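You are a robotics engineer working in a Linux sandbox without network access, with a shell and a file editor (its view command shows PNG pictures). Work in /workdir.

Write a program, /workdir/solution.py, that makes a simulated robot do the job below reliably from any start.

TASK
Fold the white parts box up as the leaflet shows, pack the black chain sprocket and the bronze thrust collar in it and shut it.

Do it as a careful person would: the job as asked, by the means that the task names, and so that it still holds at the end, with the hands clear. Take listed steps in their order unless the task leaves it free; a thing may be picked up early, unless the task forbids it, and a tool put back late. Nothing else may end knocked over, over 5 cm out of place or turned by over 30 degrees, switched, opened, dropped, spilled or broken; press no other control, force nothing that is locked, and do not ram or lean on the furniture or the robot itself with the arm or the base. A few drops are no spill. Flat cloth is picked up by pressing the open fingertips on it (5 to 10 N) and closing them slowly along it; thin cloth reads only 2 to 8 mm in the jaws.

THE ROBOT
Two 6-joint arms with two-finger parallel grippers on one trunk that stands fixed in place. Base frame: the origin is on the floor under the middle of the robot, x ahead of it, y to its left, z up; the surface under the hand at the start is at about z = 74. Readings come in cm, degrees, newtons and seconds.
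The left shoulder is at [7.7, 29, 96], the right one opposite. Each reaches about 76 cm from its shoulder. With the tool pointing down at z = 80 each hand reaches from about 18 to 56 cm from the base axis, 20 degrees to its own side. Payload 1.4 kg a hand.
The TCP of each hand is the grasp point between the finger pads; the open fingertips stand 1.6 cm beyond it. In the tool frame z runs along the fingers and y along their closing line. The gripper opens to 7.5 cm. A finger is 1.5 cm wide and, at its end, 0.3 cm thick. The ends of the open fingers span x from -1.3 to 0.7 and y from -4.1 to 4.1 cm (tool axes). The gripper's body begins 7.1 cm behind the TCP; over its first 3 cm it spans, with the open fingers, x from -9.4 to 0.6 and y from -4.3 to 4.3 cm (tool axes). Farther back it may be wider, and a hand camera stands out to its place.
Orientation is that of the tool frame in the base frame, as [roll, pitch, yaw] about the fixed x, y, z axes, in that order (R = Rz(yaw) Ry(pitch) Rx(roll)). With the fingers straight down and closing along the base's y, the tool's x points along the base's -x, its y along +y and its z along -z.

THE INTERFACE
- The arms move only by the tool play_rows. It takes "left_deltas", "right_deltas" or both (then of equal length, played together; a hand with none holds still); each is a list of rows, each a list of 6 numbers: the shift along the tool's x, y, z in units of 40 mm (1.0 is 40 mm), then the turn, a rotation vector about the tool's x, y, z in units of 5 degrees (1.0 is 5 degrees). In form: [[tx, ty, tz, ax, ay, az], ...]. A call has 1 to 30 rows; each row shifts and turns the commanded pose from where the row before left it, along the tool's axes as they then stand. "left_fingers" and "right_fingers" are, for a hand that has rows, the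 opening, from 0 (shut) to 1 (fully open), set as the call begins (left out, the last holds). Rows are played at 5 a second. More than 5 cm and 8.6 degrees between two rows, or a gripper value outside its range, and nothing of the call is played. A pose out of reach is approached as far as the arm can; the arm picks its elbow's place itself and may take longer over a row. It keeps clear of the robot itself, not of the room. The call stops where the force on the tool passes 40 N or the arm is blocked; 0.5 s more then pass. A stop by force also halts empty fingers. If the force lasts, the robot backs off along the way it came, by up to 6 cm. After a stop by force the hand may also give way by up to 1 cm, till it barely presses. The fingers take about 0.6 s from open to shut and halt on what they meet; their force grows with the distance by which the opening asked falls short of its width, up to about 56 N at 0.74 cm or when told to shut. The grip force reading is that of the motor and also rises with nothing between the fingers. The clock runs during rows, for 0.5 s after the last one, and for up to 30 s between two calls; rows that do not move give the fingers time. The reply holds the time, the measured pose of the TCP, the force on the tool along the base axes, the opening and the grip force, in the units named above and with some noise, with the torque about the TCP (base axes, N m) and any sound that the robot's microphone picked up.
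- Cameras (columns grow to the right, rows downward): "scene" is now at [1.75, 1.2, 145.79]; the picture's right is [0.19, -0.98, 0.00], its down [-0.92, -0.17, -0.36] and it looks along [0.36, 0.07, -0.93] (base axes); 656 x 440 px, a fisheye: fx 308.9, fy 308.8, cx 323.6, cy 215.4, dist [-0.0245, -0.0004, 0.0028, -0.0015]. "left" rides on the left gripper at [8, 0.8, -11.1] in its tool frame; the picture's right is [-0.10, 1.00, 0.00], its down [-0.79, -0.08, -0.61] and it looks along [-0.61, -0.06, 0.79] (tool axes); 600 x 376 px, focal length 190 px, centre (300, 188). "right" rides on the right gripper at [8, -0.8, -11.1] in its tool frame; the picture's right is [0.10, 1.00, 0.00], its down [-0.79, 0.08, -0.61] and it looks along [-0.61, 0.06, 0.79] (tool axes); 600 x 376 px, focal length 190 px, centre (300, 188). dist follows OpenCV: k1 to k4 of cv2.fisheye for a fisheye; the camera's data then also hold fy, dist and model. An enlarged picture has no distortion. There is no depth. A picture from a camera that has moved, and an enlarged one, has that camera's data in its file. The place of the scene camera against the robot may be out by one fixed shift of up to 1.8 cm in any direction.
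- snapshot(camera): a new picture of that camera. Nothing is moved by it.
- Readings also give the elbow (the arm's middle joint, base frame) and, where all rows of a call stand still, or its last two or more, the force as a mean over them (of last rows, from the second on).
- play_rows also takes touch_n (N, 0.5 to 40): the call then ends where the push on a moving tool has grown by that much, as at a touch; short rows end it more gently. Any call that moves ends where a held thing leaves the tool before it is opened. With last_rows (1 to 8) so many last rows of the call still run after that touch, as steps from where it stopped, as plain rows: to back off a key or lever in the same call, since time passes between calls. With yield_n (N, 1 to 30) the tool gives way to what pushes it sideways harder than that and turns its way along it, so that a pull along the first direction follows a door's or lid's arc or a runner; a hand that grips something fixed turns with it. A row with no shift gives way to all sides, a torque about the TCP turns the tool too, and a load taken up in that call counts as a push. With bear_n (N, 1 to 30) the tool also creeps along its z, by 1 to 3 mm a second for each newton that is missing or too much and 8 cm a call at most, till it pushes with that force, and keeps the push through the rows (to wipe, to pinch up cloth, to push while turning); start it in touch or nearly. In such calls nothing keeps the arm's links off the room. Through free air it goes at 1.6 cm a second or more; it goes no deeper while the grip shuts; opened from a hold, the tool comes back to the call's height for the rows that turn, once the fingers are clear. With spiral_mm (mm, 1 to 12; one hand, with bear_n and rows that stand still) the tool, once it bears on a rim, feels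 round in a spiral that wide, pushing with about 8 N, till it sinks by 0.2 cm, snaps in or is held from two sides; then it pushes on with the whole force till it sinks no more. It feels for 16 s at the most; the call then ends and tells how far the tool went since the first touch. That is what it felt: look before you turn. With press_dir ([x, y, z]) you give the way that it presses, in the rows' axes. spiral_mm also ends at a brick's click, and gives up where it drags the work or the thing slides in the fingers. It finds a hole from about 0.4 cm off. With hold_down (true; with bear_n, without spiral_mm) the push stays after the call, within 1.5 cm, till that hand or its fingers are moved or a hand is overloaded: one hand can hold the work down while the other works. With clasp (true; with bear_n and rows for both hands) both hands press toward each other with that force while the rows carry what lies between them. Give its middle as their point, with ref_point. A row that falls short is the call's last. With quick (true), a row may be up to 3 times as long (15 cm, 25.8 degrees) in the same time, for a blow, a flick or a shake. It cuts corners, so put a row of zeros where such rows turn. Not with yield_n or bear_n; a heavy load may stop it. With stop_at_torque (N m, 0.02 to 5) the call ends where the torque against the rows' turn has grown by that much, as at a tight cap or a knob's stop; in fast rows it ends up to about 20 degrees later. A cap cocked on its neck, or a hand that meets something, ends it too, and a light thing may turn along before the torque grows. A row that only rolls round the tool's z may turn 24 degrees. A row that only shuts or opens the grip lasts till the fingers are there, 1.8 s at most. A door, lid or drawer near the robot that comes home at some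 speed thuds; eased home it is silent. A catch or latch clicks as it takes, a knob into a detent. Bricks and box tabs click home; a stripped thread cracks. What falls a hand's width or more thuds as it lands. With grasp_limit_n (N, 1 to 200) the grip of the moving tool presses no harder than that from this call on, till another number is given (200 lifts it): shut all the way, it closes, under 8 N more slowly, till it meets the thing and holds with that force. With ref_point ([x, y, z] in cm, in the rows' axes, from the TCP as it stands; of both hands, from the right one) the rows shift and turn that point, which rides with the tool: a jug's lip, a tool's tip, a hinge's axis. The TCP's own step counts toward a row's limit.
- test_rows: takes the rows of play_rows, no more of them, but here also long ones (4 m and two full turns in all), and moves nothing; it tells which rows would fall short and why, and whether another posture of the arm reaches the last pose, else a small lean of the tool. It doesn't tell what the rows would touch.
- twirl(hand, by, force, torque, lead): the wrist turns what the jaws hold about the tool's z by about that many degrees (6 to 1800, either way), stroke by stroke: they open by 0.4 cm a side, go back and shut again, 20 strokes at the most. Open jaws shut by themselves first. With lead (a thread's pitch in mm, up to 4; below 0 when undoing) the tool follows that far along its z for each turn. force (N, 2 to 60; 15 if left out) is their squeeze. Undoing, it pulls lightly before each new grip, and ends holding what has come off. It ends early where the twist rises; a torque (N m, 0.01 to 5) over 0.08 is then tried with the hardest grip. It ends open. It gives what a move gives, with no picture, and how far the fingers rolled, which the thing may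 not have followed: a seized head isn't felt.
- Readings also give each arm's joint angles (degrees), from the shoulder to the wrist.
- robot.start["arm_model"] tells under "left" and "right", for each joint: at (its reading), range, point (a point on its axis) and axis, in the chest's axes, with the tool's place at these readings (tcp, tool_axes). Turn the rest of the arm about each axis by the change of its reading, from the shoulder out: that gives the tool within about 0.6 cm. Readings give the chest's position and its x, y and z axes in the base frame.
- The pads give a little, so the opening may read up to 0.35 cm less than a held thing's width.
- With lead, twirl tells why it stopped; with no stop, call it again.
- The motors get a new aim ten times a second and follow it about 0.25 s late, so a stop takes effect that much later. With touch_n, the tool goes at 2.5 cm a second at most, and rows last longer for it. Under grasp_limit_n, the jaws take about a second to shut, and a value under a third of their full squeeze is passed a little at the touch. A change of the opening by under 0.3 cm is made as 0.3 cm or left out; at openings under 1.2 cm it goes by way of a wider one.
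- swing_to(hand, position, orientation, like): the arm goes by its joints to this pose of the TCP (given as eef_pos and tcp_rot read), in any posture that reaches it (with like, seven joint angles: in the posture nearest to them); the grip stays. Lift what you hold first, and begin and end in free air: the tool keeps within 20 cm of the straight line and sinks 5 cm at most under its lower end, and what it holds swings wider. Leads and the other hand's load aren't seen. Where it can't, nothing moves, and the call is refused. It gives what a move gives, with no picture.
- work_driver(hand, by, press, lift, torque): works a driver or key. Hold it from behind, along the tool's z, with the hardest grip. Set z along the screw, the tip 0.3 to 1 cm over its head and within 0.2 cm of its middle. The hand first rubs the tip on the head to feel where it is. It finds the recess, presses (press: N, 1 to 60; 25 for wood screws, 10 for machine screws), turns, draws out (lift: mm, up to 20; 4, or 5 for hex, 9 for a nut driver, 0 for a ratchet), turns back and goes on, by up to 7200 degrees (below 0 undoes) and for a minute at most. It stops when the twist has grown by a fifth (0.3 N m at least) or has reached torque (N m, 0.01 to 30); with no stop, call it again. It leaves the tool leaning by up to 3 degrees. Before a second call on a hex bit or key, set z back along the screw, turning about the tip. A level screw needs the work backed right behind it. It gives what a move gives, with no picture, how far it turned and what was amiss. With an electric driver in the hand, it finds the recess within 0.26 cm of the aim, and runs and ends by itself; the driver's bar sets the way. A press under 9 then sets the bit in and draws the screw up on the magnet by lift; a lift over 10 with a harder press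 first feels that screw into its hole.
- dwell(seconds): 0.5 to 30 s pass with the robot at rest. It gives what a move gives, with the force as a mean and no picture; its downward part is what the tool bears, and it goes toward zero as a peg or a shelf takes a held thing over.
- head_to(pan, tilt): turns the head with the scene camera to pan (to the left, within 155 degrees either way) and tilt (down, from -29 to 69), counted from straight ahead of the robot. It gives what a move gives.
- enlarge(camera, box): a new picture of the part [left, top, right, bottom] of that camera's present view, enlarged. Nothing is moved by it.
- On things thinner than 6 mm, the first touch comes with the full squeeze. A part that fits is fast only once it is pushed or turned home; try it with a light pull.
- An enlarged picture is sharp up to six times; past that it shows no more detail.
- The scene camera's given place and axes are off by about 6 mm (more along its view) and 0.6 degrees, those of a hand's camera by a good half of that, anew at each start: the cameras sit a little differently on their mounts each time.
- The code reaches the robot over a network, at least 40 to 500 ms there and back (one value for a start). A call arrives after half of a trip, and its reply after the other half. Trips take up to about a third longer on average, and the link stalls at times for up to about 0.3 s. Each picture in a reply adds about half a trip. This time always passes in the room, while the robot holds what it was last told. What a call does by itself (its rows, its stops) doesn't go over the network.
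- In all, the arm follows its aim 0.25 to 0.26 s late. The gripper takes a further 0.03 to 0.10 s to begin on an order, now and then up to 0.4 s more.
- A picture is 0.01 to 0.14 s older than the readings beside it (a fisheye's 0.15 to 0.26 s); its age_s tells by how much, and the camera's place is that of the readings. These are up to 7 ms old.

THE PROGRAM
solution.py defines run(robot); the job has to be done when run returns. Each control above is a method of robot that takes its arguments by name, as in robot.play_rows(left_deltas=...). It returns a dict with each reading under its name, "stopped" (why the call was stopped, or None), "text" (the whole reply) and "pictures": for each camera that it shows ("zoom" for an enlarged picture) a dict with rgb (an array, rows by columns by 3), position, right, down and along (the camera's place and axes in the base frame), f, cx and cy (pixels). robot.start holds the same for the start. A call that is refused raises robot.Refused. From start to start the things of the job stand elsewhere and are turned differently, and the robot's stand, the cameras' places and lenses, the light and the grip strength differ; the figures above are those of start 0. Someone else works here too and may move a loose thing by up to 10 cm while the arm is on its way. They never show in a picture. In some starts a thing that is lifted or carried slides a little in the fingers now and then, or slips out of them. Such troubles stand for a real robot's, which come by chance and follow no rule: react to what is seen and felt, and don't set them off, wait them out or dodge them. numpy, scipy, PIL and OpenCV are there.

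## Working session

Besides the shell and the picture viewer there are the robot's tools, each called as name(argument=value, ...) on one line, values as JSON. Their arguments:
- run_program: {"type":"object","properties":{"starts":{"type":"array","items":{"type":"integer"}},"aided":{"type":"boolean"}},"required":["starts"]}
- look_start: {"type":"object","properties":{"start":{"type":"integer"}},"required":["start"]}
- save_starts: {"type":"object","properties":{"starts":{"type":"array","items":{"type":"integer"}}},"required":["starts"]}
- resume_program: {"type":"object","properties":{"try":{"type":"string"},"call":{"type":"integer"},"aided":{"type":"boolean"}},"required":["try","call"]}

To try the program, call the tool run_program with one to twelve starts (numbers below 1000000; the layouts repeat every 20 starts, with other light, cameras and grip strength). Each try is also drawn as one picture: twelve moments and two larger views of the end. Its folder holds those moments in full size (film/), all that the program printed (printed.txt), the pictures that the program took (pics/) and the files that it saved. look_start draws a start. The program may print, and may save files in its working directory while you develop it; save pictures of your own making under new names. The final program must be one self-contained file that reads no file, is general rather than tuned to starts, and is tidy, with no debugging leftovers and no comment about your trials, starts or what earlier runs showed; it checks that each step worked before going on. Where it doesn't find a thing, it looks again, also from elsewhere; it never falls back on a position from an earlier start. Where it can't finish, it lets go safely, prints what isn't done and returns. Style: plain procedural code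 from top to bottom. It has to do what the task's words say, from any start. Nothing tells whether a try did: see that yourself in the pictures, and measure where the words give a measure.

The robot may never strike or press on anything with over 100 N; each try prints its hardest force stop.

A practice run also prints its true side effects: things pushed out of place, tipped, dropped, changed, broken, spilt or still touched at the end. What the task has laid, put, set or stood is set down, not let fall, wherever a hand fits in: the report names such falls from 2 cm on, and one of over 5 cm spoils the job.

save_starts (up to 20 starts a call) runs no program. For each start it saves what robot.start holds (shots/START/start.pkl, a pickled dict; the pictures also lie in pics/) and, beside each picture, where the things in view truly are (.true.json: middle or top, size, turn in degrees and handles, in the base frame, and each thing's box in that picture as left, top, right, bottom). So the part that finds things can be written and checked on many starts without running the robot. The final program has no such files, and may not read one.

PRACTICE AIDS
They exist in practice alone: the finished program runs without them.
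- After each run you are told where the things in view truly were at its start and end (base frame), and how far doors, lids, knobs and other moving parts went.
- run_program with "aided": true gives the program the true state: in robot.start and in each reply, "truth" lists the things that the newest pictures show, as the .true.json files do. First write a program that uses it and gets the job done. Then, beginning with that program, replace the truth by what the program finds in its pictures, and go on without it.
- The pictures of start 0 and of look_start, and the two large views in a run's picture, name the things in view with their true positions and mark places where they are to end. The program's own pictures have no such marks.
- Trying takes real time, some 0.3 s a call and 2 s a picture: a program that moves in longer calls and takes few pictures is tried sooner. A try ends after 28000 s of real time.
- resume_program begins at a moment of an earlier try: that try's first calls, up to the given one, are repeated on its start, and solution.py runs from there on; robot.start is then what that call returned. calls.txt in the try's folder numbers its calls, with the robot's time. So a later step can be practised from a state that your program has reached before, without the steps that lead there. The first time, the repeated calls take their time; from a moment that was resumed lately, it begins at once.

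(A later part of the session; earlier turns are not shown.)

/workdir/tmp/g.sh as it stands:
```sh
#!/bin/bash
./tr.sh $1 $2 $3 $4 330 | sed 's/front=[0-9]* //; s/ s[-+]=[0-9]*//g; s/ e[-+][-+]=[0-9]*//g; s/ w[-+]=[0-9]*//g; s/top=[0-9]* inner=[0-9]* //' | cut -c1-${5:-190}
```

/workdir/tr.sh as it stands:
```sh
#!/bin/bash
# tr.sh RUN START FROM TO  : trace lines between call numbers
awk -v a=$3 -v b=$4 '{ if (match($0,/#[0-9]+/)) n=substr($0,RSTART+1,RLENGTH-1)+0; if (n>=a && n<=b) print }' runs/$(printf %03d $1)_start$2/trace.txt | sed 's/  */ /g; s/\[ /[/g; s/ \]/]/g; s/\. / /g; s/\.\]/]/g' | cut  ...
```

View /workdir/tmp/a.png

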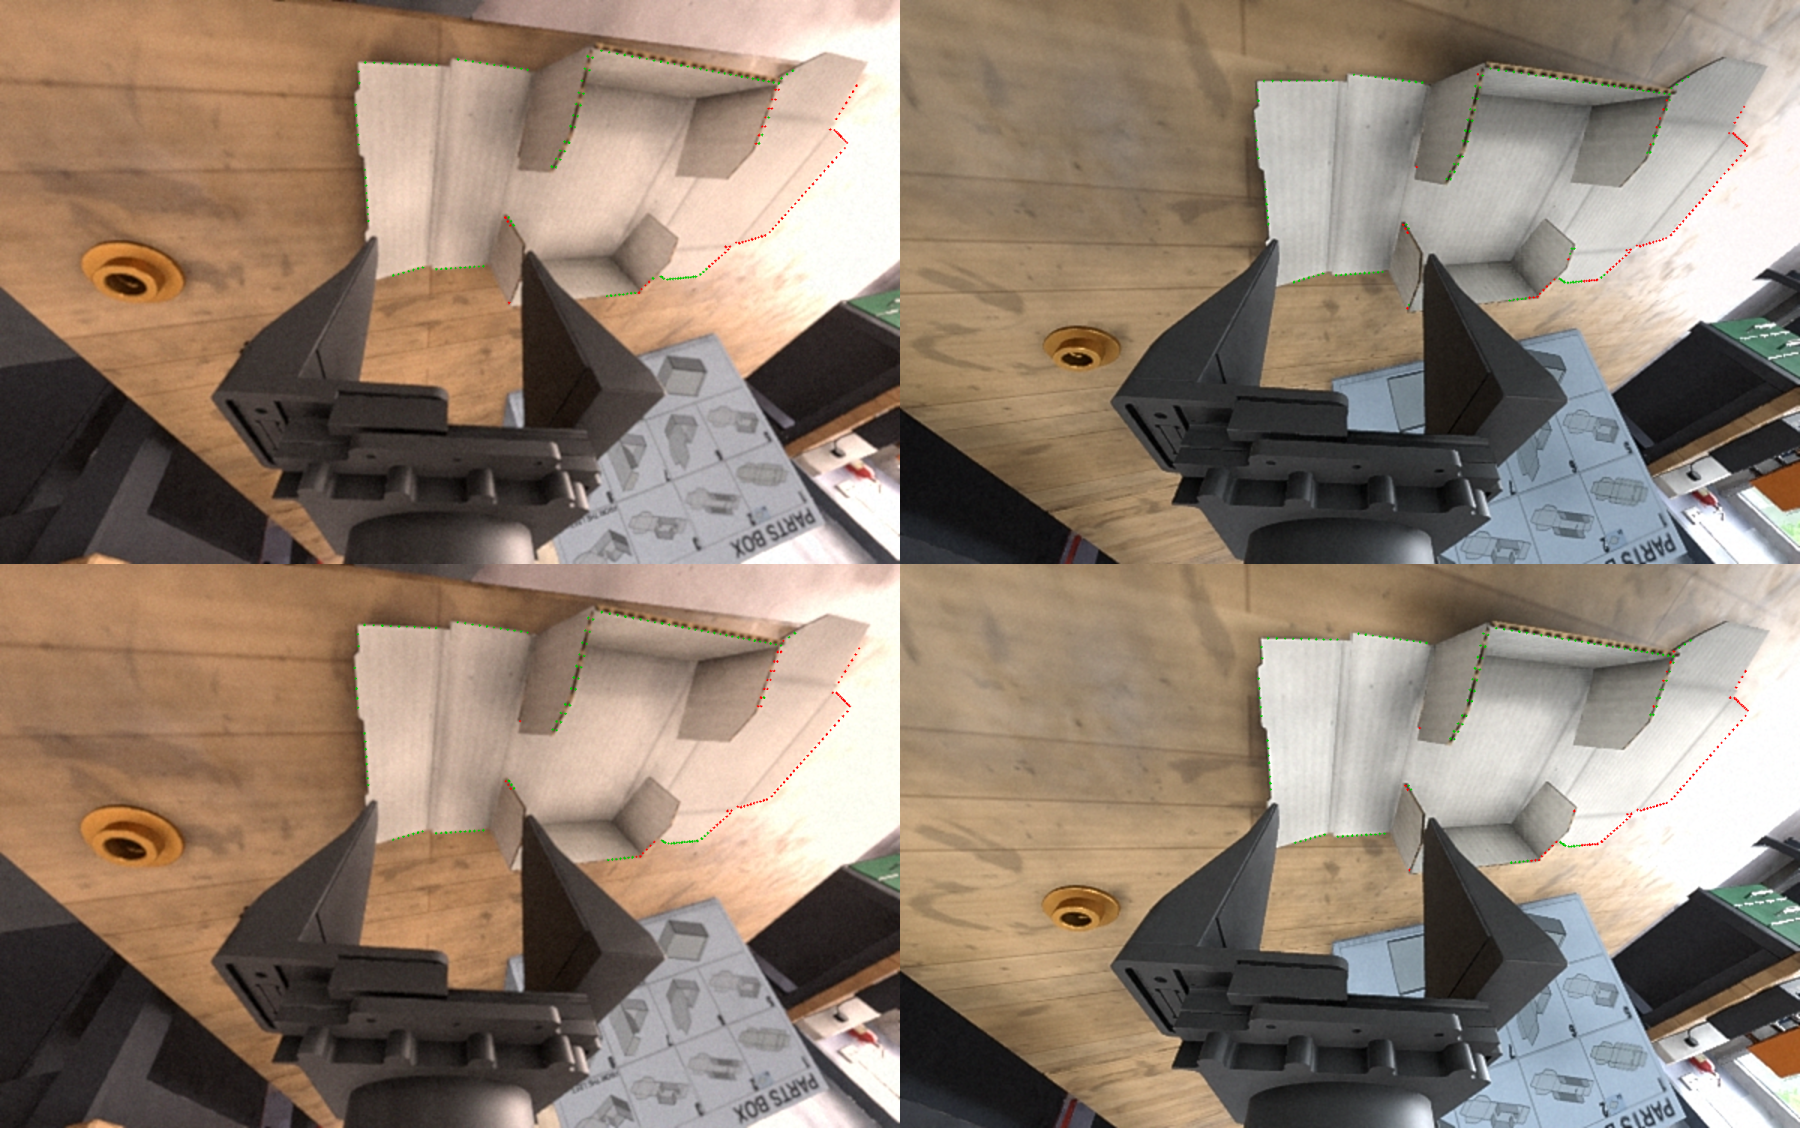

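```bash
cd /workdir && export OMP_NUM_THREADS=1; ./tr.sh 76 33 253 330 200 | sed 's/ e[-+][-+]=[0-9]*//g'; grep -n "mount\|room" runs/076_start33/trace.txt
```

```text
 look 32 #253 l ok=True 163/0.94 dpose [-1.2 -0.6] -0.5 {} 0.4s s-=76 s+=76 B[35.9, 0.4, 74.2],-5,0
== 519 #253 fold_ear s-=76 s+=76 B[35.9, 0.4, 74.2],-5,0
== 519 #253 CHECKPOINT 7 s-=76 s+=76 B[35.9, 0.4, 74.2],-5,0
#254 park:3 l [-11.7 37.7 23.6] d [-0.3 0.3 0.4] F [3 2 0] op 7.50 g 0 inner=21 B[35.9, 0.4, 74.2],-5,0
#255 travel:9 r [-0 -15 10] d [-0.3 0.4 -0.1] F [0 -0 3] op 7.45 g 0 inner=21 s-=76 s+=76 B[35.9, 0.4, 74.2],-5,0
 look 33 #256 r ok=True 230/0.92 dpose [-1.2 -0.5] -0.3 {} 0.1s inner=21 s-=76 s+=76 B[35.9, 0.4, 74.2],-5,0
#257 travel:6 l [-4.5 33.4 23.5] d [-0.4 0.3 0.3] F [4 1 1] op 7.50 g 0 inner=21 s-=76 s+=76 B[35.9, 0.4, 74.2],-5,0
#258 travel:9 l [-0 5.6 9.5] d [-0.1 0.3 0] F [1 0 3] op 7.50 g 0 inner=21 s-=76 s+=76 B[35.9, 0.4, 74.2],-5,0
 look 34 #259 l ok=True 154/0.97 dpose [-1.1 -0.5] -0.3 {} 0.1s inner=21 s-=76 s+=76 B[35.9, 0.4, 74.2],-5,0
#260 touch_down:2 l [-0 5.6 7.3] d [-0 0.3 0.1] F [-1 1 3] op 7.50 g 0 inner=21 s-=76 s+=76 B[35.9, 0.4, 74.2],-5,0
#261 touch_down:3 l [-0 5.6 6.3] d [-0.5 0.2 -0] F [-1 1 10] op 7.47 g 0 inner=21 s-=77 s+=76 B[35.9, 0.4, 74.1],-5,0
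#262 hold_sides:6 l [-0 5.6 6] d [-0.5 0.2 -0] F [1 2 15] op 6.59 g 0 inner=21 s-=80 s+=77 B[35.9, 0.4, 74.1],-5,0
#263 hold_sides:6 l [-0 5.6 5.7] d [-0.5 0.2 0] F [0 3 16] op 5.79 g 0 inner=21 s-=84 s+=80 B[35.9, 0.4, 74.1],-5,0
#264 hold_sides:6 l [-0 5.6 5.4] d [-0.4 0.2 0.1] F [1 2 16] op 5.09 g 0 inner=21 s-=87 s+=82 B[35.9, 0.4, 74.1],-5,0
#265 raise_front:5 r [-0 -22.1 5.2] d [-0.2 0 -0] F [-3 1 1] op 0.00 g 42 inner=21 s-=87 s+=82 B[35.9, 0.4, 74.1],-5,0
#266 raise_front:6 r [-0 -18.1 0.2] d [-0.2 -0.2 0] F [2 -5 6] op 0.00 g 43 inner=21 s-=87 s+=82 B[35.9, 0.4, 74.1],-5,0
#267 raise_front:8 r [-5.6 -9 9.1] d [-0 -0.5 -0.4] F [3 -2 -1] op 0.00 g 42 front=65 top=7 inner=33 back=2 s-=88 s+=82 B[35.8, 0.4, 74.4],-5,2
#268 raise_front:10 r [-5.6 -10 8.3] d [-0.1 -0.2 -0.3] F [0 -0 3] op 2.49 g 0 front=69 top=6 inner=30 s-=88 s+=82 B[35.8, 0.4, 74.4],-5,2
#269 raise_front:10 r [-5.6 -10.9 7.5] d [-0.3 -0.2 -0.3] F [-0 -1 2] op 5.00 g 0 front=70 top=5 inner=30 s-=88 s+=82 B[35.8, 0.4, 74.3],-5,1
#270 roll_front:9 r [-5.6 -7.3 7] d [-0.1 -0.7 -0.4] F [-3 -5 3] op 4.98 g 0 front=90 top=9 inner=35 s-=88 s+=82 B[35.8, 0.4, 74.2],-5,0
#271 roll_front:9 r [-5.6 -6.4 5.7] d [-0.1 -0.8 -0.2] F [-3 -6 5] op 5.57 g 0 front=91 top=28 inner=45 s-=88 s+=82 B[35.8, 0.5, 74.1],-5,0
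#272 roll_front:9 r [-5.6 -6.3 4.3] d [0 -0.2 0.2] F [-3 -4 6] op 5.99 g 1 front=91 top=47 inner=48 s-=88 s+=82 B[35.8, 0.5, 74.1],-5,0
#273 roll_front:9 r [-5.6 -6.6 3.4] d [0.1 0.6 0.3] F [-4 -2 5] op 5.72 g 1 front=90 top=39 inner=73 s-=88 s+=83 B[35.8, 0.5, 74.1],-5,0
#274 roll_front:9 r [-5.6 -6.8 3] d [0.1 0.8 0.4] F [-4 -2 7] op 5.22 g 1 front=90 top=37 inner=85 s-=88 s+=83 B[35.8, 0.5, 74.1],-5,0
#275 roll_front:9 r [-5.6 -7 2.9] d [0.1 0.8 0.4] F [-3 -2 7] op 4.65 g 1 front=89 top=37 inner=94 s-=89 s+=84 B[35.8, 0.5, 74.1],-5,0
 >> stopped in row 3 (right hand): the held thing left the tool; the commanded pose is now the measured one
#277 play:23 l [-0 5.6 5.4] d [-0.3 -0.1 -0.1] F [-1 1 16] op 5.09 g 0 front=88 top=38 inner=100 s-=90 s+=85 B[35.8, 0.5, 74.1],-5,0
#278 play:24 r [-5.6 -7 2.8] d [0.2 0.6 0.1] F [-5 -2 5] op 3.57 g 1 front=89 top=39 inner=104 s-=90 s+=85 B[35.8, 0.5, 74.1],-5,0
#278 roll_front:9 r [-5.6 -7 2.8] d [0.2 0.6 0.1] F [-5 -2 5] op 3.57 g 1 front=89 top=39 inner=104 s-=90 s+=85 B[35.8, 0.5, 74.1],-5,0
#279 snap_tabs:4 r [-5.6 -7.3 2.6] d [0.2 0.6 0.1] F [-3 -1 5] op 1.96 g 11 front=90 top=45 inner=117 s-=91 s+=87 B[35.8, 0.4, 74.1],-5,0
#280 snap_tabs:7 r [4.8 -7.3 6] d [0.1 0.4 0.2] F [-0 -1 20] op 1.14 g 16 front=90 top=51 inner=123 s-=91 s+=87 B[35.7, 0.5, 74.1],-5,0
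 >> right hand out of reach, approached as far as the arm can: row 1 (row 1: the arm can't take that pose from this posture; short by 0.0 cm and 5.0 degrees)
SHORT ROW
#281 snap_tabs:7 r [5 -7 6.4] d [0 0 0] F [1 1 2] op 1.46 g 0 STOP front=90 top=54 inner=119 s-=91 s+=88 B[35.8, 0.5, 74.1],-5,0
PRINT #281 the right hand stopped short: out of reach; trying again
#282 let_go:10 r [-5.4 -7.1 2.6] d [0.3 -0.8 -1.1] F [2 -2 20] op 3.93 g 0 front=90 top=71 inner=100 s-=91 s+=88 B[35.7, 0.5, 74.1],-5,0
#283 let_go:11 r [-3.9 -7.1 6.3] d [-1.2 -1.2 -4] F [-4 1 -2] op 3.99 g 1 front=90 top=62 inner=109 s-=91 s+=88 B[35.7, 0.5, 74.1],-5,0
#284 rise:5 r [-3.9 -7.1 9] d [-1.1 -1.1 -5] F [-0 3 -4] op 3.99 g 1 front=89 top=55 inner=108 s-=92 s+=88 B[35.8, 0.4, 74.3],-5,1
#285 park:3 r [-4.6 -34.8 23.7] d [-1.5 -2.1 -4.2] F [4 -0 2] op 3.97 g 0 front=52 inner=70 s-=92 s+=89 B[36.4, -0.8, 74.3],0,1
#287 let_go:10 l [-0 5.6 5.4] d [-0.3 -0.7 1] F [-1 1 6] op 7.47 g 0 front=51 inner=70 s-=78 s+=77 B[36.4, -0.8, 74.1],0,0
#288 let_go:11 l [-0 7.2 7.4] d [-0.2 -0.3 0.4] F [-1 -0 -3] op 7.50 g 0 front=51 inner=70 s-=76 s+=76 B[36.4, -0.8, 74.2],0,0
#289 rise:5 l [-0 7.2 9] d [0 -0.3 0.3] F [-0 -1 -3] op 7.50 g 0 front=51 inner=70 s-=76 s+=76 B[36.4, -0.8, 74.2],0,0
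#290 park:3 l [-4.8 33.3 23.5] d [-0 -0.2 0.4] F [1 -1 -2] op 7.50 g 0 front=51 top=37 inner=70 B[36.4, -0.8, 74.2],0,0
== 586 #291 let_go front=51 top=37 inner=70 B[36.4, -0.8, 74.2],0,0
 look 35 #293 s ok=True 225/0.88 dpose [-1.2 -0.5] -0.5 {'front': 3.4, 'top': -36.6, 'inner': 32.4, 'e-+': 10.4, 'e++': 5.6} 12.0s front=51 top=37 inner=70 B[36.4, -0.8, 74
#296 travel:9 l [-8 0 9] d [-0.3 -0.1 0.1] F [-3 4 0] op 7.50 g 0 front=51 top=37 inner=70 s-=76 s+=76 B[36.4, -0.8, 74.2],0,0
 look 36 #297 l ok=True 127/0.71 dpose [-1.2 -0.6] -0.5 {'front': 3.3, 'top': -36.6, 'inner': 34.7, 'e-+': 10.4, 'e++': 5.6} 2.2s front=51 top=37 inner=70 s-=76 s+=76 B[36.
#298 carry:2 l [-8 0 3.2] d [-0.3 -0.1 0.1] F [-0 -0 2] op 5.00 g 0 front=51 top=37 inner=70 s-=76 s+=76 B[36.4, -0.8, 74.2],0,0
#299 carry:3 l [-8 0 3.2] d [-0.3 -0.2 0.1] F [-0 1 6] op 0.21 g 55 front=51 top=37 inner=69 s-=90 s+=76 B[35.8, -1.0, 74.1],0,0
#300 carry:7 l [-8 0 3.2] d [-0.2 -0.1 0.1] F [2 -5 2] op 0.21 g 55 front=51 top=36 inner=69 s-=90 s+=76 B[37.0, 3.5, 74.2],0,0
#301 carry:8 l [-8 0 3.2] d [-0.1 -0 -0] F [1 -4 -1] op 4.01 g 0 front=51 top=36 inner=69 s-=76 s+=76 B[37.0, 3.5, 74.2],0,0
== 615 #301 carry [36.5 3 -0] front=51 top=36 inner=69 s-=76 s+=76 B[37.0, 3.5, 74.2],0,0
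#302 station:25 l [-8 0 9] d [-0 -0.1 -0.3] F [0 -0 -3] op 4.01 g 0 front=51 top=36 inner=69 s-=76 s+=76 B[37.0, 3.5, 74.2],0,0
 look 37 #303 l ok=True 135/0.65 dpose [-1.2 -0.5] -0.6 {'front': 3.5, 'top': -36.5, 'inner': 34.5, 'e-+': 10.3, 'e++': 5.6} 0.2s front=51 top=36 inner=69 s-=76 s+=76 B[37.
#304 park:3 l [-9.6 35.7 23.5] d [-0 0 0.2] F [3 1 1] op 4.01 g 0 front=51 top=36 inner=69 B[37.0, 3.5, 74.2],0,0
#305 travel:9 r [-0 -15 10] d [-0.3 0.1 -0.1] F [-4 -2 1] op 7.47 g 0 front=51 top=36 inner=69 s-=76 s+=76 B[37.0, 3.5, 74.2],0,0
 look 38 #306 r ok=True 200/0.92 dpose [-1.1 -0.5] -0.7 {'front': 3.5, 'top': -36.5, 'inner': 34.6, 'e-+': 10.2, 'e++': 5.7} 0.1s front=51 top=36 inner=69 s-=76 s+=76 B[37.
#307 travel:6 l [-3 30.5 23.5] d [-0.2 -0.1 0.2] F [3 1 1] op 4.01 g 0 front=51 top=36 inner=69 s-=76 s+=76 B[37.0, 3.5, 74.2],0,0
#308 travel:9 l [-0 5.6 9.5] d [-0.3 0.1 -0.3] F [0 0 2] op 7.50 g 0 front=51 top=36 inner=69 s-=76 s+=76 B[37.0, 3.5, 74.2],0,0
 look 39 #309 l ok=True 165/0.79 dpose [-1.1 -0.5] -0.7 {'front': 3.4, 'top': -36.5, 'inner': 34.4, 'e-+': 10.2, 'e++': 5.6} 0.2s front=51 top=36 inner=69 s-=76 s+=76 B[37.
#310 touch_down:2 l [-0 5.6 7.3] d [-0.2 0.1 -0.1] F [0 1 2] op 7.50 g 0 front=51 top=36 inner=69 s-=76 s+=76 B[37.0, 3.5, 74.2],0,0
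#311 touch_down:3 l [-0 5.6 6.3] d [-0.6 0.1 -0.1] F [0 2 10] op 7.47 g 0 front=51 top=36 inner=69 s-=76 s+=76 B[37.0, 3.5, 74.1],0,0
#312 hold_sides:6 l [-0 5.6 6] d [-0.6 0.2 -0.1] F [0 2 16] op 6.57 g 0 front=51 top=36 inner=69 s-=79 s+=77 B[37.0, 3.5, 74.1],0,0
#313 hold_sides:6 l [-0 5.6 5.7] d [-0.6 0.3 -0.1] F [-0 3 18] op 5.78 g 0 front=51 top=36 inner=69 s-=83 s+=79 B[37.0, 3.5, 74.1],0,0
#314 hold_sides:6 l [-0 5.6 5.4] d [-0.6 0.3 -0.2] F [-0 3 18] op 5.05 g 0 front=51 top=36 inner=69 s-=89 s+=79 B[36.7, 3.5, 74.1],0,0
#315 raise_front:5 r [-4.4 -14 9.8] d [0 0 0] F [-0 1 1] op 5.97 g 0 front=51 top=36 inner=69 s-=89 s+=79 B[36.7, 3.5, 74.1],0,0
#316 raise_front:6 r [-4.4 -10 4.8] d [-0.1 -0.1 0.2] F [-3 -3 2] op 5.97 g 0 front=53 top=37 inner=70 s-=89 s+=79 B[36.7, 3.4, 74.1],0,0
#317 raise_front:8 r [-5.6 -8.2 4.3] d [0.7 0.2 0.4] F [2 -2 2] op 5.99 g 0 front=67 top=37 inner=69 s-=89 s+=79 B[36.7, 3.4, 74.1],0,0
#318 roll_front:9 r [-5.6 -6.6 3.4] d [0.6 0 1.5] F [-3 -5 9] op 5.70 g 1 front=84 top=33 inner=66 s-=89 s+=80 B[36.7, 3.4, 74.1],0,0
#319 roll_front:9 r [-5.6 -6.8 3] d [0.7 0.5 2.1] F [-2 -5 12] op 5.22 g 1 front=85 top=32 inner=66 s-=89 s+=80 B[36.7, 3.4, 74.1],0,0
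#320 roll_front:9 r [-5.6 -7 2.9] d [0.6 1 2.5] F [-1 -5 13] op 4.69 g 4 front=86 top=27 inner=72 s-=89 s+=81 B[36.7, 3.4, 74.1],0,0
#321 roll_front:9 r [-5.6 -7 2.8] d [0.7 1 2.9] F [-2 -5 16] op 3.88 g 14 front=90 inner=96 s-=89 s+=81 B[36.7, 3.4, 74.1],0,0
#322 snap_tabs:4 r [-5.6 -7.3 2.6] d [0.6 1.4 3.4] F [-1 -5 14] op 3.84 g 13 front=89 top=6 inner=91 s-=89 s+=81 B[36.7, 3.4, 74.1],0,0
#323 snap_tabs:7 r [4.8 -7.3 6] d [0.5 0.8 3.1] F [7 -0 28] op 3.84 g 16 front=90 top=6 inner=91 s-=89 s+=81 B[36.7, 3.4, 74.1],0,0
#324 snap_tabs:7 r [4.8 -7.3 6] d [0.5 0.7 3] F [6 -1 28] op 3.80 g 17 front=90 top=6 inner=91 s-=89 s+=81 B[36.7, 3.4, 74.1],0,0
#325 snap_tabs:7 r [4.8 -7.3 6] d [0.4 0.6 2.4] F [10 1 32] op 3.78 g 16 front=90 top=6 inner=91 s-=89 s+=81 B[36.7, 3.4, 74.1],-1,0
#326 snap_tabs:7 r [4.8 -7.3 6] d [0.3 0.5 2.3] F [8 0 32] op 3.78 g 16 front=90 top=5 inner=91 s-=89 s+=81 B[36.7, 3.3, 74.1],-1,0
#327 snap_tabs:7 r [4.8 -7.3 6] d [0.3 0.4 2.3] F [9 -2 32] op 3.65 g 27 front=90 top=4 inner=92 s-=89 s+=82 B[36.6, 3.3, 74.1],-1,0
#328 snap_tabs:7 r [4.8 -7.3 6] d [0.3 0.3 2.2] F [7 -2 32] op 3.59 g 25 front=90 top=4 inner=93 s-=90 s+=82 B[36.6, 3.3, 74.1],-1,0
 >> stopped in row 5 (right hand): the arm was blocked (hand on something outside); the commanded pose is now the measured one
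#329 snap_tabs:7 r [4.9 -6.9 9.2] d [0 0 0] F [-1 -3 4] op 3.27 g 3 STOP front=90 top=13 inner=84 s-=88 s+=82 B[36.5, 3.2, 74.1],-2,0
PRINT #329 the right hand stopped short: stopped in row 5 (right hand): the arm was blocked (hand on something outside); the commanded pose is now the measured one; trying again
#330 let_go:10 r [-5.8 -6.2 6.3] d [0.1 0 -0.2] F [-1 -2 5] op 5.78 g 0 front=77 top=26 inner=81 s-=88 s+=82 B[36.5, 3.2, 74.1],-2,0
20:room 19.5 -40.0 [61.25 13.75 74.  ] 22.263884 [ 0.04 -1.    0.  ] [array([48.35, -5.83]), array([ 44.98, -15.38])] [[48.2, -5.5], [44.9, -15.3]]
21:mount [-0.04 -0.12  0.42] [ 0.14  0.14 -0.15] [ 0.55 -1.27  0.1   1.22 -0.26 -1.1 ]
22:mount [-0.21  0.34  0.32] [-0.05  0.13  0.1 ] [-0.89 -1.04  0.15  3.27  0.48  0.92]
```

```bash
cd /workdir && export OMP_NUM_THREADS=1; ls runs/076_start33 | head -40; sed -n 276,284p runs/076_start33/calls.txt | cut -c1-400; grep -h "out of reach" runs/07[4-6]_start*/trace.txt | cut -c1-220 | sort | uniq -c | sort -rn | head -30
```

```text
calls.txt
ck_0.pkl
ck_1.pkl
ck_2.pkl
ck_3.pkl
ck_4.pkl
ck_5.pkl
ck_6.pkl
ck_7.pkl
film
film.png
log.pkl
pics
printed.txt
scenes.pkl
solution.py
trace.txt
276 562.2 s play_rows
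277 563.4 s play_rows
278 564.6 s play_rows
279 567.0 s play_rows
280 568.6 s play_rows
281 570.6 s play_rows
282 572.3 s play_rows
283 573.8 s play_rows
284 574.8 s play_rows
      2   >> left hand out of reach, approached as far as the arm can: row 4 (row 4: the arm would meet the robot's body; short by 0.4 cm and 0.0 degrees)
      2   >> left hand out of reach, approached as far as the arm can: row 1 (row 1: the arm would meet the robot's body; short by 1.2 cm and 1.0 degrees)
      2   >> left hand out of reach, approached as far as the arm can: row 1 (row 1: the arm would meet the robot's body; short by 0.9 cm and 1.0 degrees)
      2   >> left hand out of reach, approached as far as the arm can: row 1 (row 1: the arm would meet the robot's body; short by 0.4 cm and 1.0 degrees)
      1 PRINT #73 FAILED a part is out of reach
      1 PRINT #67 a part is out of reach; trying again
      1 PRINT #61 a part is out of reach; trying again
      1 PRINT #55 a part is out of reach; trying again
      1 PRINT #49 a part is out of reach; trying again
      1 PRINT #42 a part is out of reach; trying again
      1 PRINT #295 the left hand stopped short: out of reach; trying again
      1 PRINT #281 the right hand stopped short: out of reach; trying again
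      1   >> right hand out of reach, approached as far as the arm can: row 1 (row 1: the arm can't take that pose from this posture; short by 0.0 cm and 5.0 degrees)
      1   >> left hand out of reach, approached as far as the arm can: row 1 (row 1: the arm would meet the robot's body; short by 1.7 cm and 2.0 degrees)
      1   >> left hand out of reach, approached as far as the arm can: row 1 (row 1: the arm would meet the robot's body; short by 1.3 cm and 2.0 degrees)
      1   >> left hand out of reach, approached as far as the arm can: row 1 (row 1: the arm would meet the robot's body; short by 0.7 cm and 1.0 degrees)
      1   >> left hand out of reach, approached as far as the arm can: row 1 (row 1: the arm would meet the robot's body; short by 0.5 cm and 1.0 degrees)
      1   >> left hand out of reach, approached as far as the arm can: row 1 (row 1: the arm would meet the robot's body; short by 0.4 cm and 0.0 degrees)
      1   >> left hand out of reach, approached as far as the arm can: row 1 (row 1: the arm can't take that pose from this posture; short by 0.0 cm and 3.0 degrees)
```

```bash
cd /workdir && export OMP_NUM_THREADS=1; for s in 11 18 19 20 22 25 27 28 29 30 33 35; do echo "== $s"; grep -h -B0 -A1 ">> stopped" runs/076_start$s/trace.txt | grep -v "^--" | sed 's/the commanded pose is now the measured one//; s/  */ /g' | cut -c1-130 | paste - - | sed 's/stopped in row//' | cut -c1-230; done
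```

```text
== 11
 >>  1 (right hand): the held thing left the tool; 	#36 convey:4 r [ 8.6 -29.4 2.2] d [0. 0. 0.] F [ 0. -0. -3.] op 0.00 g 46 STOP tip [ 29.8 -11.5 76.2] est [[36.9, -6.0], [29.6, -1
 >>  9 (left hand): the arm was blocked (hand on something outside); 	#129 prise:10 l [ 8.1 -0. 2.5] d [-0.6 -0.1 -0.3] F [-3. 1. 6.] op 4.84 g 7 inner=21 s+=61 B[34.5, 18.6, 74.1],-14,0
 >>  9 (left hand): the arm was blocked (hand on something outside); 	#142 prise:10 l [6.8 0. 1. ] d [0. 0. 0.] F [-1. 1. 4.] op 0.24 g 30 STOP inner=21 s+=129 B[34.6, 18.6, 74.2],-14,0
 >>  2 (left hand): the arm was blocked (hand on something outside); 	#392 unpin:1 l [-10.2 22. 0.2] d [-1. 0. 0.3] F [-5. 3. 13.] op 7.46 g 0 top=79 inner=100 s-=89 e--=90 e-+=86 s+=89 w+=95 e++=86 B
 >>  2 (left hand): the force on the tool passed its limit at 40 N (the readings are from after the stop); 	SHORT ROW
 >>  4 (left hand): the force on the tool passed its limit at 46 N (the readings are from after the stop); 	SHORT ROW
 >>  4 (left hand): the force on the tool passed its limit at 48 N (the readings are from after the stop); 	#416 unpin:1 l [-13.5 23.1 0.9] d [0. 0. 0.] F [-2. 3. 12.] op 7.48 g 0 STOP top=79 inner=100 s-=89 e--=90 e-+=86 s+=89 w+
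 >>  4 (left hand): the force on the tool passed its limit at 44 N (the readings are from after the stop); 	SHORT ROW
 >>  4 (left hand): the force on the tool passed its limit at 48 N (the readings are from after the stop); 	#438 unpin:1 l [-13.1 23.2 0.8] d [0. 0. 0.] F [-3. 2. 14.] op 7.48 g 0 STOP top=79 inner=100 s-=89 e--=90 e-+=86 s+=89 w+
 >>  3 (left hand): the arm was blocked (hand on something outside); 	#454 unpin:1 l [-10.2 22. 0.2] d [-1.1 0.1 0.3] F [-3. 2. 11.] op 7.48 g 0 top=79 inner=100 s-=89 e--=90 e-+=86 s+=89 w+=95 e++=86
 >>  3 (left hand): the arm was blocked (hand on something outside); 	#463 unpin:1 l [-10.2 22. 0.2] d [-0.8 -0.1 0.3] F [-3. 3. 7.] op 7.48 g 0 top=79 inner=100 s-=89 e--=90 e-+=86 s+=89 w+=95 e++=86
 >>  4 (left hand): the force on the tool passed its limit at 43 N (the readings are from after the stop); 	#477 pin:3 l [-12.9 22.5 0.9] d [0. 0. 0.] F [-3. 1. 12.] op 7.46 g 0 STOP top=79 inner=100 s-=89 e--=90 e-+=86 s+=89 w+=9
 >>  3 (left hand): the force on the tool passed its limit at 44 N (the readings are from after the stop); 	#478 unpin:1 l [-12.9 22.5 0.8] d [0. 0. 0.] F [-3. 2. 10.] op 7.46 g 0 STOP top=79 inner=100 s-=89 e--=90 e-+=86 s+=89 w+
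 >>  2 (left hand): the arm was blocked (hand on something outside); 	#494 unpin:1 l [-10.2 22. 0.2] d [-1.1 0. 0.3] F [-4. 4. 12.] op 7.42 g 0 top=79 inner=100 s-=89 e--=90 e-+=86 s+=89 w+=95 e++=86 
== 18
 >>  2 (left hand): the force on the tool passed its limit at 40 N (the readings are from after the stop); 	#91 pick_up:7 l [-10.7 0.2 0.2] d [0. 0. 0.] F [0. 1. 4.] op 5.08 g 7 STOP inner=22 B[37.5, 21.3, 74.1],-161,0
== 19
 >>  4 (left hand): the force on the tool passed its limit at 40 N (the readings are from after the stop); 	#94 pick_up:7 l [10.4 0.1 0.1] d [0. 0. 0.] F [ 1. -0. 1.] op 5.00 g 2 STOP inner=22 s+=2 B[33.4, 12.8, 74.2],-4,0
 >>  15 (left hand): the arm was blocked (hand on something outside); 	#106 pick_up:11 l [ 8.9 -0. 1.9] d [0.4 0.5 0.2] F [-0. 1. 1.] op 5.00 g 8 inner=21 s+=47 B[32.8, 12.9, 74.1],-4,0
 >>  2 (left hand): the force on the tool passed its limit at 40 N (the readings are from after the stop); 	#108 unpin:1 l [9.7 0.6 2.9] d [0. 0. 0.] F [ 1. -1. -2.] op 6.92 g 0 STOP inner=21 s+=22 B[32.5, 13.0, 74.2],-4,0
 >>  9 (left hand): the force on the tool passed its limit at 40 N (the readings are from after the stop); 	#126 prise:10 l [8.1 0.2 2.2] d [0. 0. 0.] F [-1. -0. 3.] op 4.33 g 3 STOP inner=21 s+=71 B[31.2, 13.2, 74.1],-3,0
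 >>  9 (left hand): the arm was blocked; 	#144 prise:10 l [7.2 0.2 0.8] d [0. 0. 0.] F [-0. 0. 1.] op 0.25 g 20 STOP inner=21 s+=131 B[31.0, 13.3, 74.1],-4,0
 >>  15 (left hand): the arm was blocked (hand on something outside); 	#339 pick_up:11 l [ 8.2 22. 1.6] d [0.3 0.2 0.2] F [-2. 1. 1.] op 4.18 g 6 inner=97 s-=90 e-+=86 s+=89 w+=49 e+-=90 e++=86 B[33.0,
 >>  9 (left hand): the arm was blocked; 	#352 prise:10 l [ 6. 22.2 1.1] d [0. 0. 0.] F [-1. 0. 1.] op 0.31 g 4 STOP inner=97 s-=90 e-+=86 s+=89 w+=130 e+-=90 e++=86 B[32.4
== 20
== 22
 >>  2 (left hand): the force on the tool passed its limit at 40 N (the readings are from after the stop); 	#79 pick_up:7 l [ 0.1 -16.8 0.3] d [0. 0. 0.] F [ 1. -1. 0.] op 4.81 g 3 STOP B[37.8, 24.6, 74.2],12,0
 >>  15 (left hand): the arm was blocked (hand on something outside); 	#105 pick_up:11 l [ 8.9 -0. 1.9] d [0.3 0.1 0.4] F [-1. 1. 2.] op 4.99 g 6 inner=22 s+=46 B[37.1, 25.4, 74.1],13,0
 >>  9 (left hand): the force on the tool passed its limit at 40 N (the readings are from after the stop); 	#118 prise:10 l [7.9 0.4 1.9] d [0. 0. 0.] F [ 0. -0. 5.] op 4.79 g 5 STOP inner=22 s+=64 B[35.2, 25.2, 74.1],13,0
== 25
 >>  2 (left hand): the force on the tool passed its limit at 40 N (the readings are from after the stop); 	#96 pick_up:7 l [10.7 0.1 0.5] d [0. 0. 0.] F [-1. 0. -1.] op 4.93 g 0 STOP inner=24 B[32.0, 28.3, 74.2],-3,0
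 >>  9 (left hand): the arm was blocked (hand on something outside); 	#120 prise:10 l [8. 0. 2.5] d [ 0.2 0.2 -0.3] F [ 1. 1. -3.] op 4.51 g 2 inner=24 s+=69 B[29.8, 28.6, 74.1],-3,0
 >>  9 (left hand): the arm was blocked (hand on something outside); 	#330 prise:10 l [ 6.9 22. 2.5] d [ 0.7 0.2 -0. ] F [1. 0. 1.] op 2.94 g 3 inner=90 s-=91 e-+=85 s+=89 w+=74 e+-=90 e++=86 B[33.4, 
 >>  24 (left hand): the arm was blocked; 	#331 prise:11 l [ 6.9 22. 2.5] d [0.6 0.1 0.6] F [-0. 1. 0.] op 1.86 g 8 inner=90 s-=91 e-+=85 s+=89 w+=87 e+-=90 e++=86 B[33.8, 5
== 27
 >>  2 (left hand): the force on the tool passed its limit at 40 N (the readings are from after the stop); 	#93 pick_up:7 l [10.5 0.4 0.3] d [0. 0. 0.] F [-1. 1. 5.] op 5.10 g 7 STOP inner=22 B[38.1, 23.6, 74.1],11,0
 >>  9 (left hand): the arm was blocked (hand on something outside); 	#117 prise:10 l [8. 0. 2.5] d [ 0. 0.4 -0.1] F [-1. 2. 5.] op 4.65 g 7 inner=22 s+=66 B[35.9, 23.3, 74.1],11,0
 >>  9 (left hand): the force on the tool passed its limit at 40 N (the readings are from after the stop); 	#130 prise:10 l [5.4 0.1 0.7] d [0. 0. 0.] F [-0. 2. 8.] op 1.65 g 2 STOP inner=22 s+=133 B[35.7, 23.1, 74.1],12,0
 >>  2 (left hand): the force on the tool passed its limit at 40 N (the readings are from after the stop); 	#175 pick_up:7 l [-10.6 -0.1 0.5] d [0. 0. 0.] F [-1. -1. 4.] op 5.01 g 8 STOP inner=22 s+=79 B[38.0, 14.1, 74.1],16,0
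== 28
 >>  1 (right hand): the force on the tool passed its limit at 40 N (the readings are from after the stop); 	#35 take:18 r [-12.9 -21.3 0.7] d [0. 0. 0.] F [0. 1. 4.] op 3.12 g 12 STOP tip [ 24. -20.1 74.7] est [[55.5, -3.0], [23.
 >>  9 (left hand): the force on the tool passed its limit at 40 N (the readings are from after the stop); 	#137 prise:10 l [8.5 0.2 2.4] d [0. 0. 0.] F [0. 1. 6.] op 4.35 g 4 STOP inner=21 s+=71 B[36.9, 4.9, 74.1],24,0
== 29
== 30
 >>  15 (left hand): the arm was blocked (hand on something outside); 	#86 pick_up:11 l [8.9 0. 1.8] d [-0.3 0.4 0.2] F [ 1. -1. 2.] op 4.86 g 0 inner=21 s+=6 B[39.6, 21.0, 74.1],10,0
 >>  2 (left hand): the force on the tool passed its limit at 40 N (the readings are from after the stop); 	#97 pick_up:7 l [9.9 0.2 0.2] d [0. 0. 0.] F [0. 1. 2.] op 6.34 g 0 STOP inner=21 s+=8 B[38.0, 20.8, 74.1],10,0
 >>  15 (left hand): the arm was blocked; 	#109 pick_up:11 l [8.9 0. 1.8] d [0.2 0.2 0.5] F [-1. 1. 6.] op 5.06 g 9 inner=21 s+=54 B[37.1, 20.5, 74.1],11,0
 >>  9 (left hand): the arm was blocked (hand on something outside); 	#122 prise:10 l [6.5 0.2 1.4] d [0. 0. 0.] F [1. 0. 2.] op 0.70 g 0 STOP inner=21 s+=126 B[36.8, 20.4, 74.1],10,0
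 >>  15 (left hand): the force on the tool passed its limit at 40 N (the readings are from after the stop); 	#508 pick_up:11 l [ 8.1 22.8 2. ] d [0. 0. 0.] F [-5. 2. 6.] op 4.24 g 9 STOP top=90 inner=90 s-=91 e-+=84 s+=89 w+=56 e+
== 33
 >>  15 (left hand): the arm was blocked (hand on something outside); 	#86 pick_up:11 l [8.9 0. 1.8] d [-0. 0.2 0.5] F [-2. 1. 4.] op 5.00 g 6 inner=21 s+=44 B[38.9, 20.1, 74.1],-3,0
 >>  3 (right hand): the held thing left the tool; 	#277 play:23 l [-0. 5.6 5.4] d [-0.3 -0.1 -0.1] F [-1. 1. 16.] op 5.09 g 0 front=88 top=38 inner=100 s-=90 e--=90 e-+=92 s+=85 e+-
 >>  5 (right hand): the arm was blocked (hand on something outside); 	#329 snap_tabs:7 r [ 4.9 -6.9 9.2] d [0. 0. 0.] F [-1. -3. 4.] op 3.27 g 3 STOP front=90 top=13 inner=84 s-=88 e--=90 e-+=69 s+=82
== 35
 >>  15 (left hand): the arm was blocked; 	#90 pick_up:11 l [ -0. -15. 1.8] d [-0.2 -0.5 0.7] F [0. 3. 5.] op 4.90 g 7 top=5 inner=42 B[38.4, 15.1, 74.2],29,0
```

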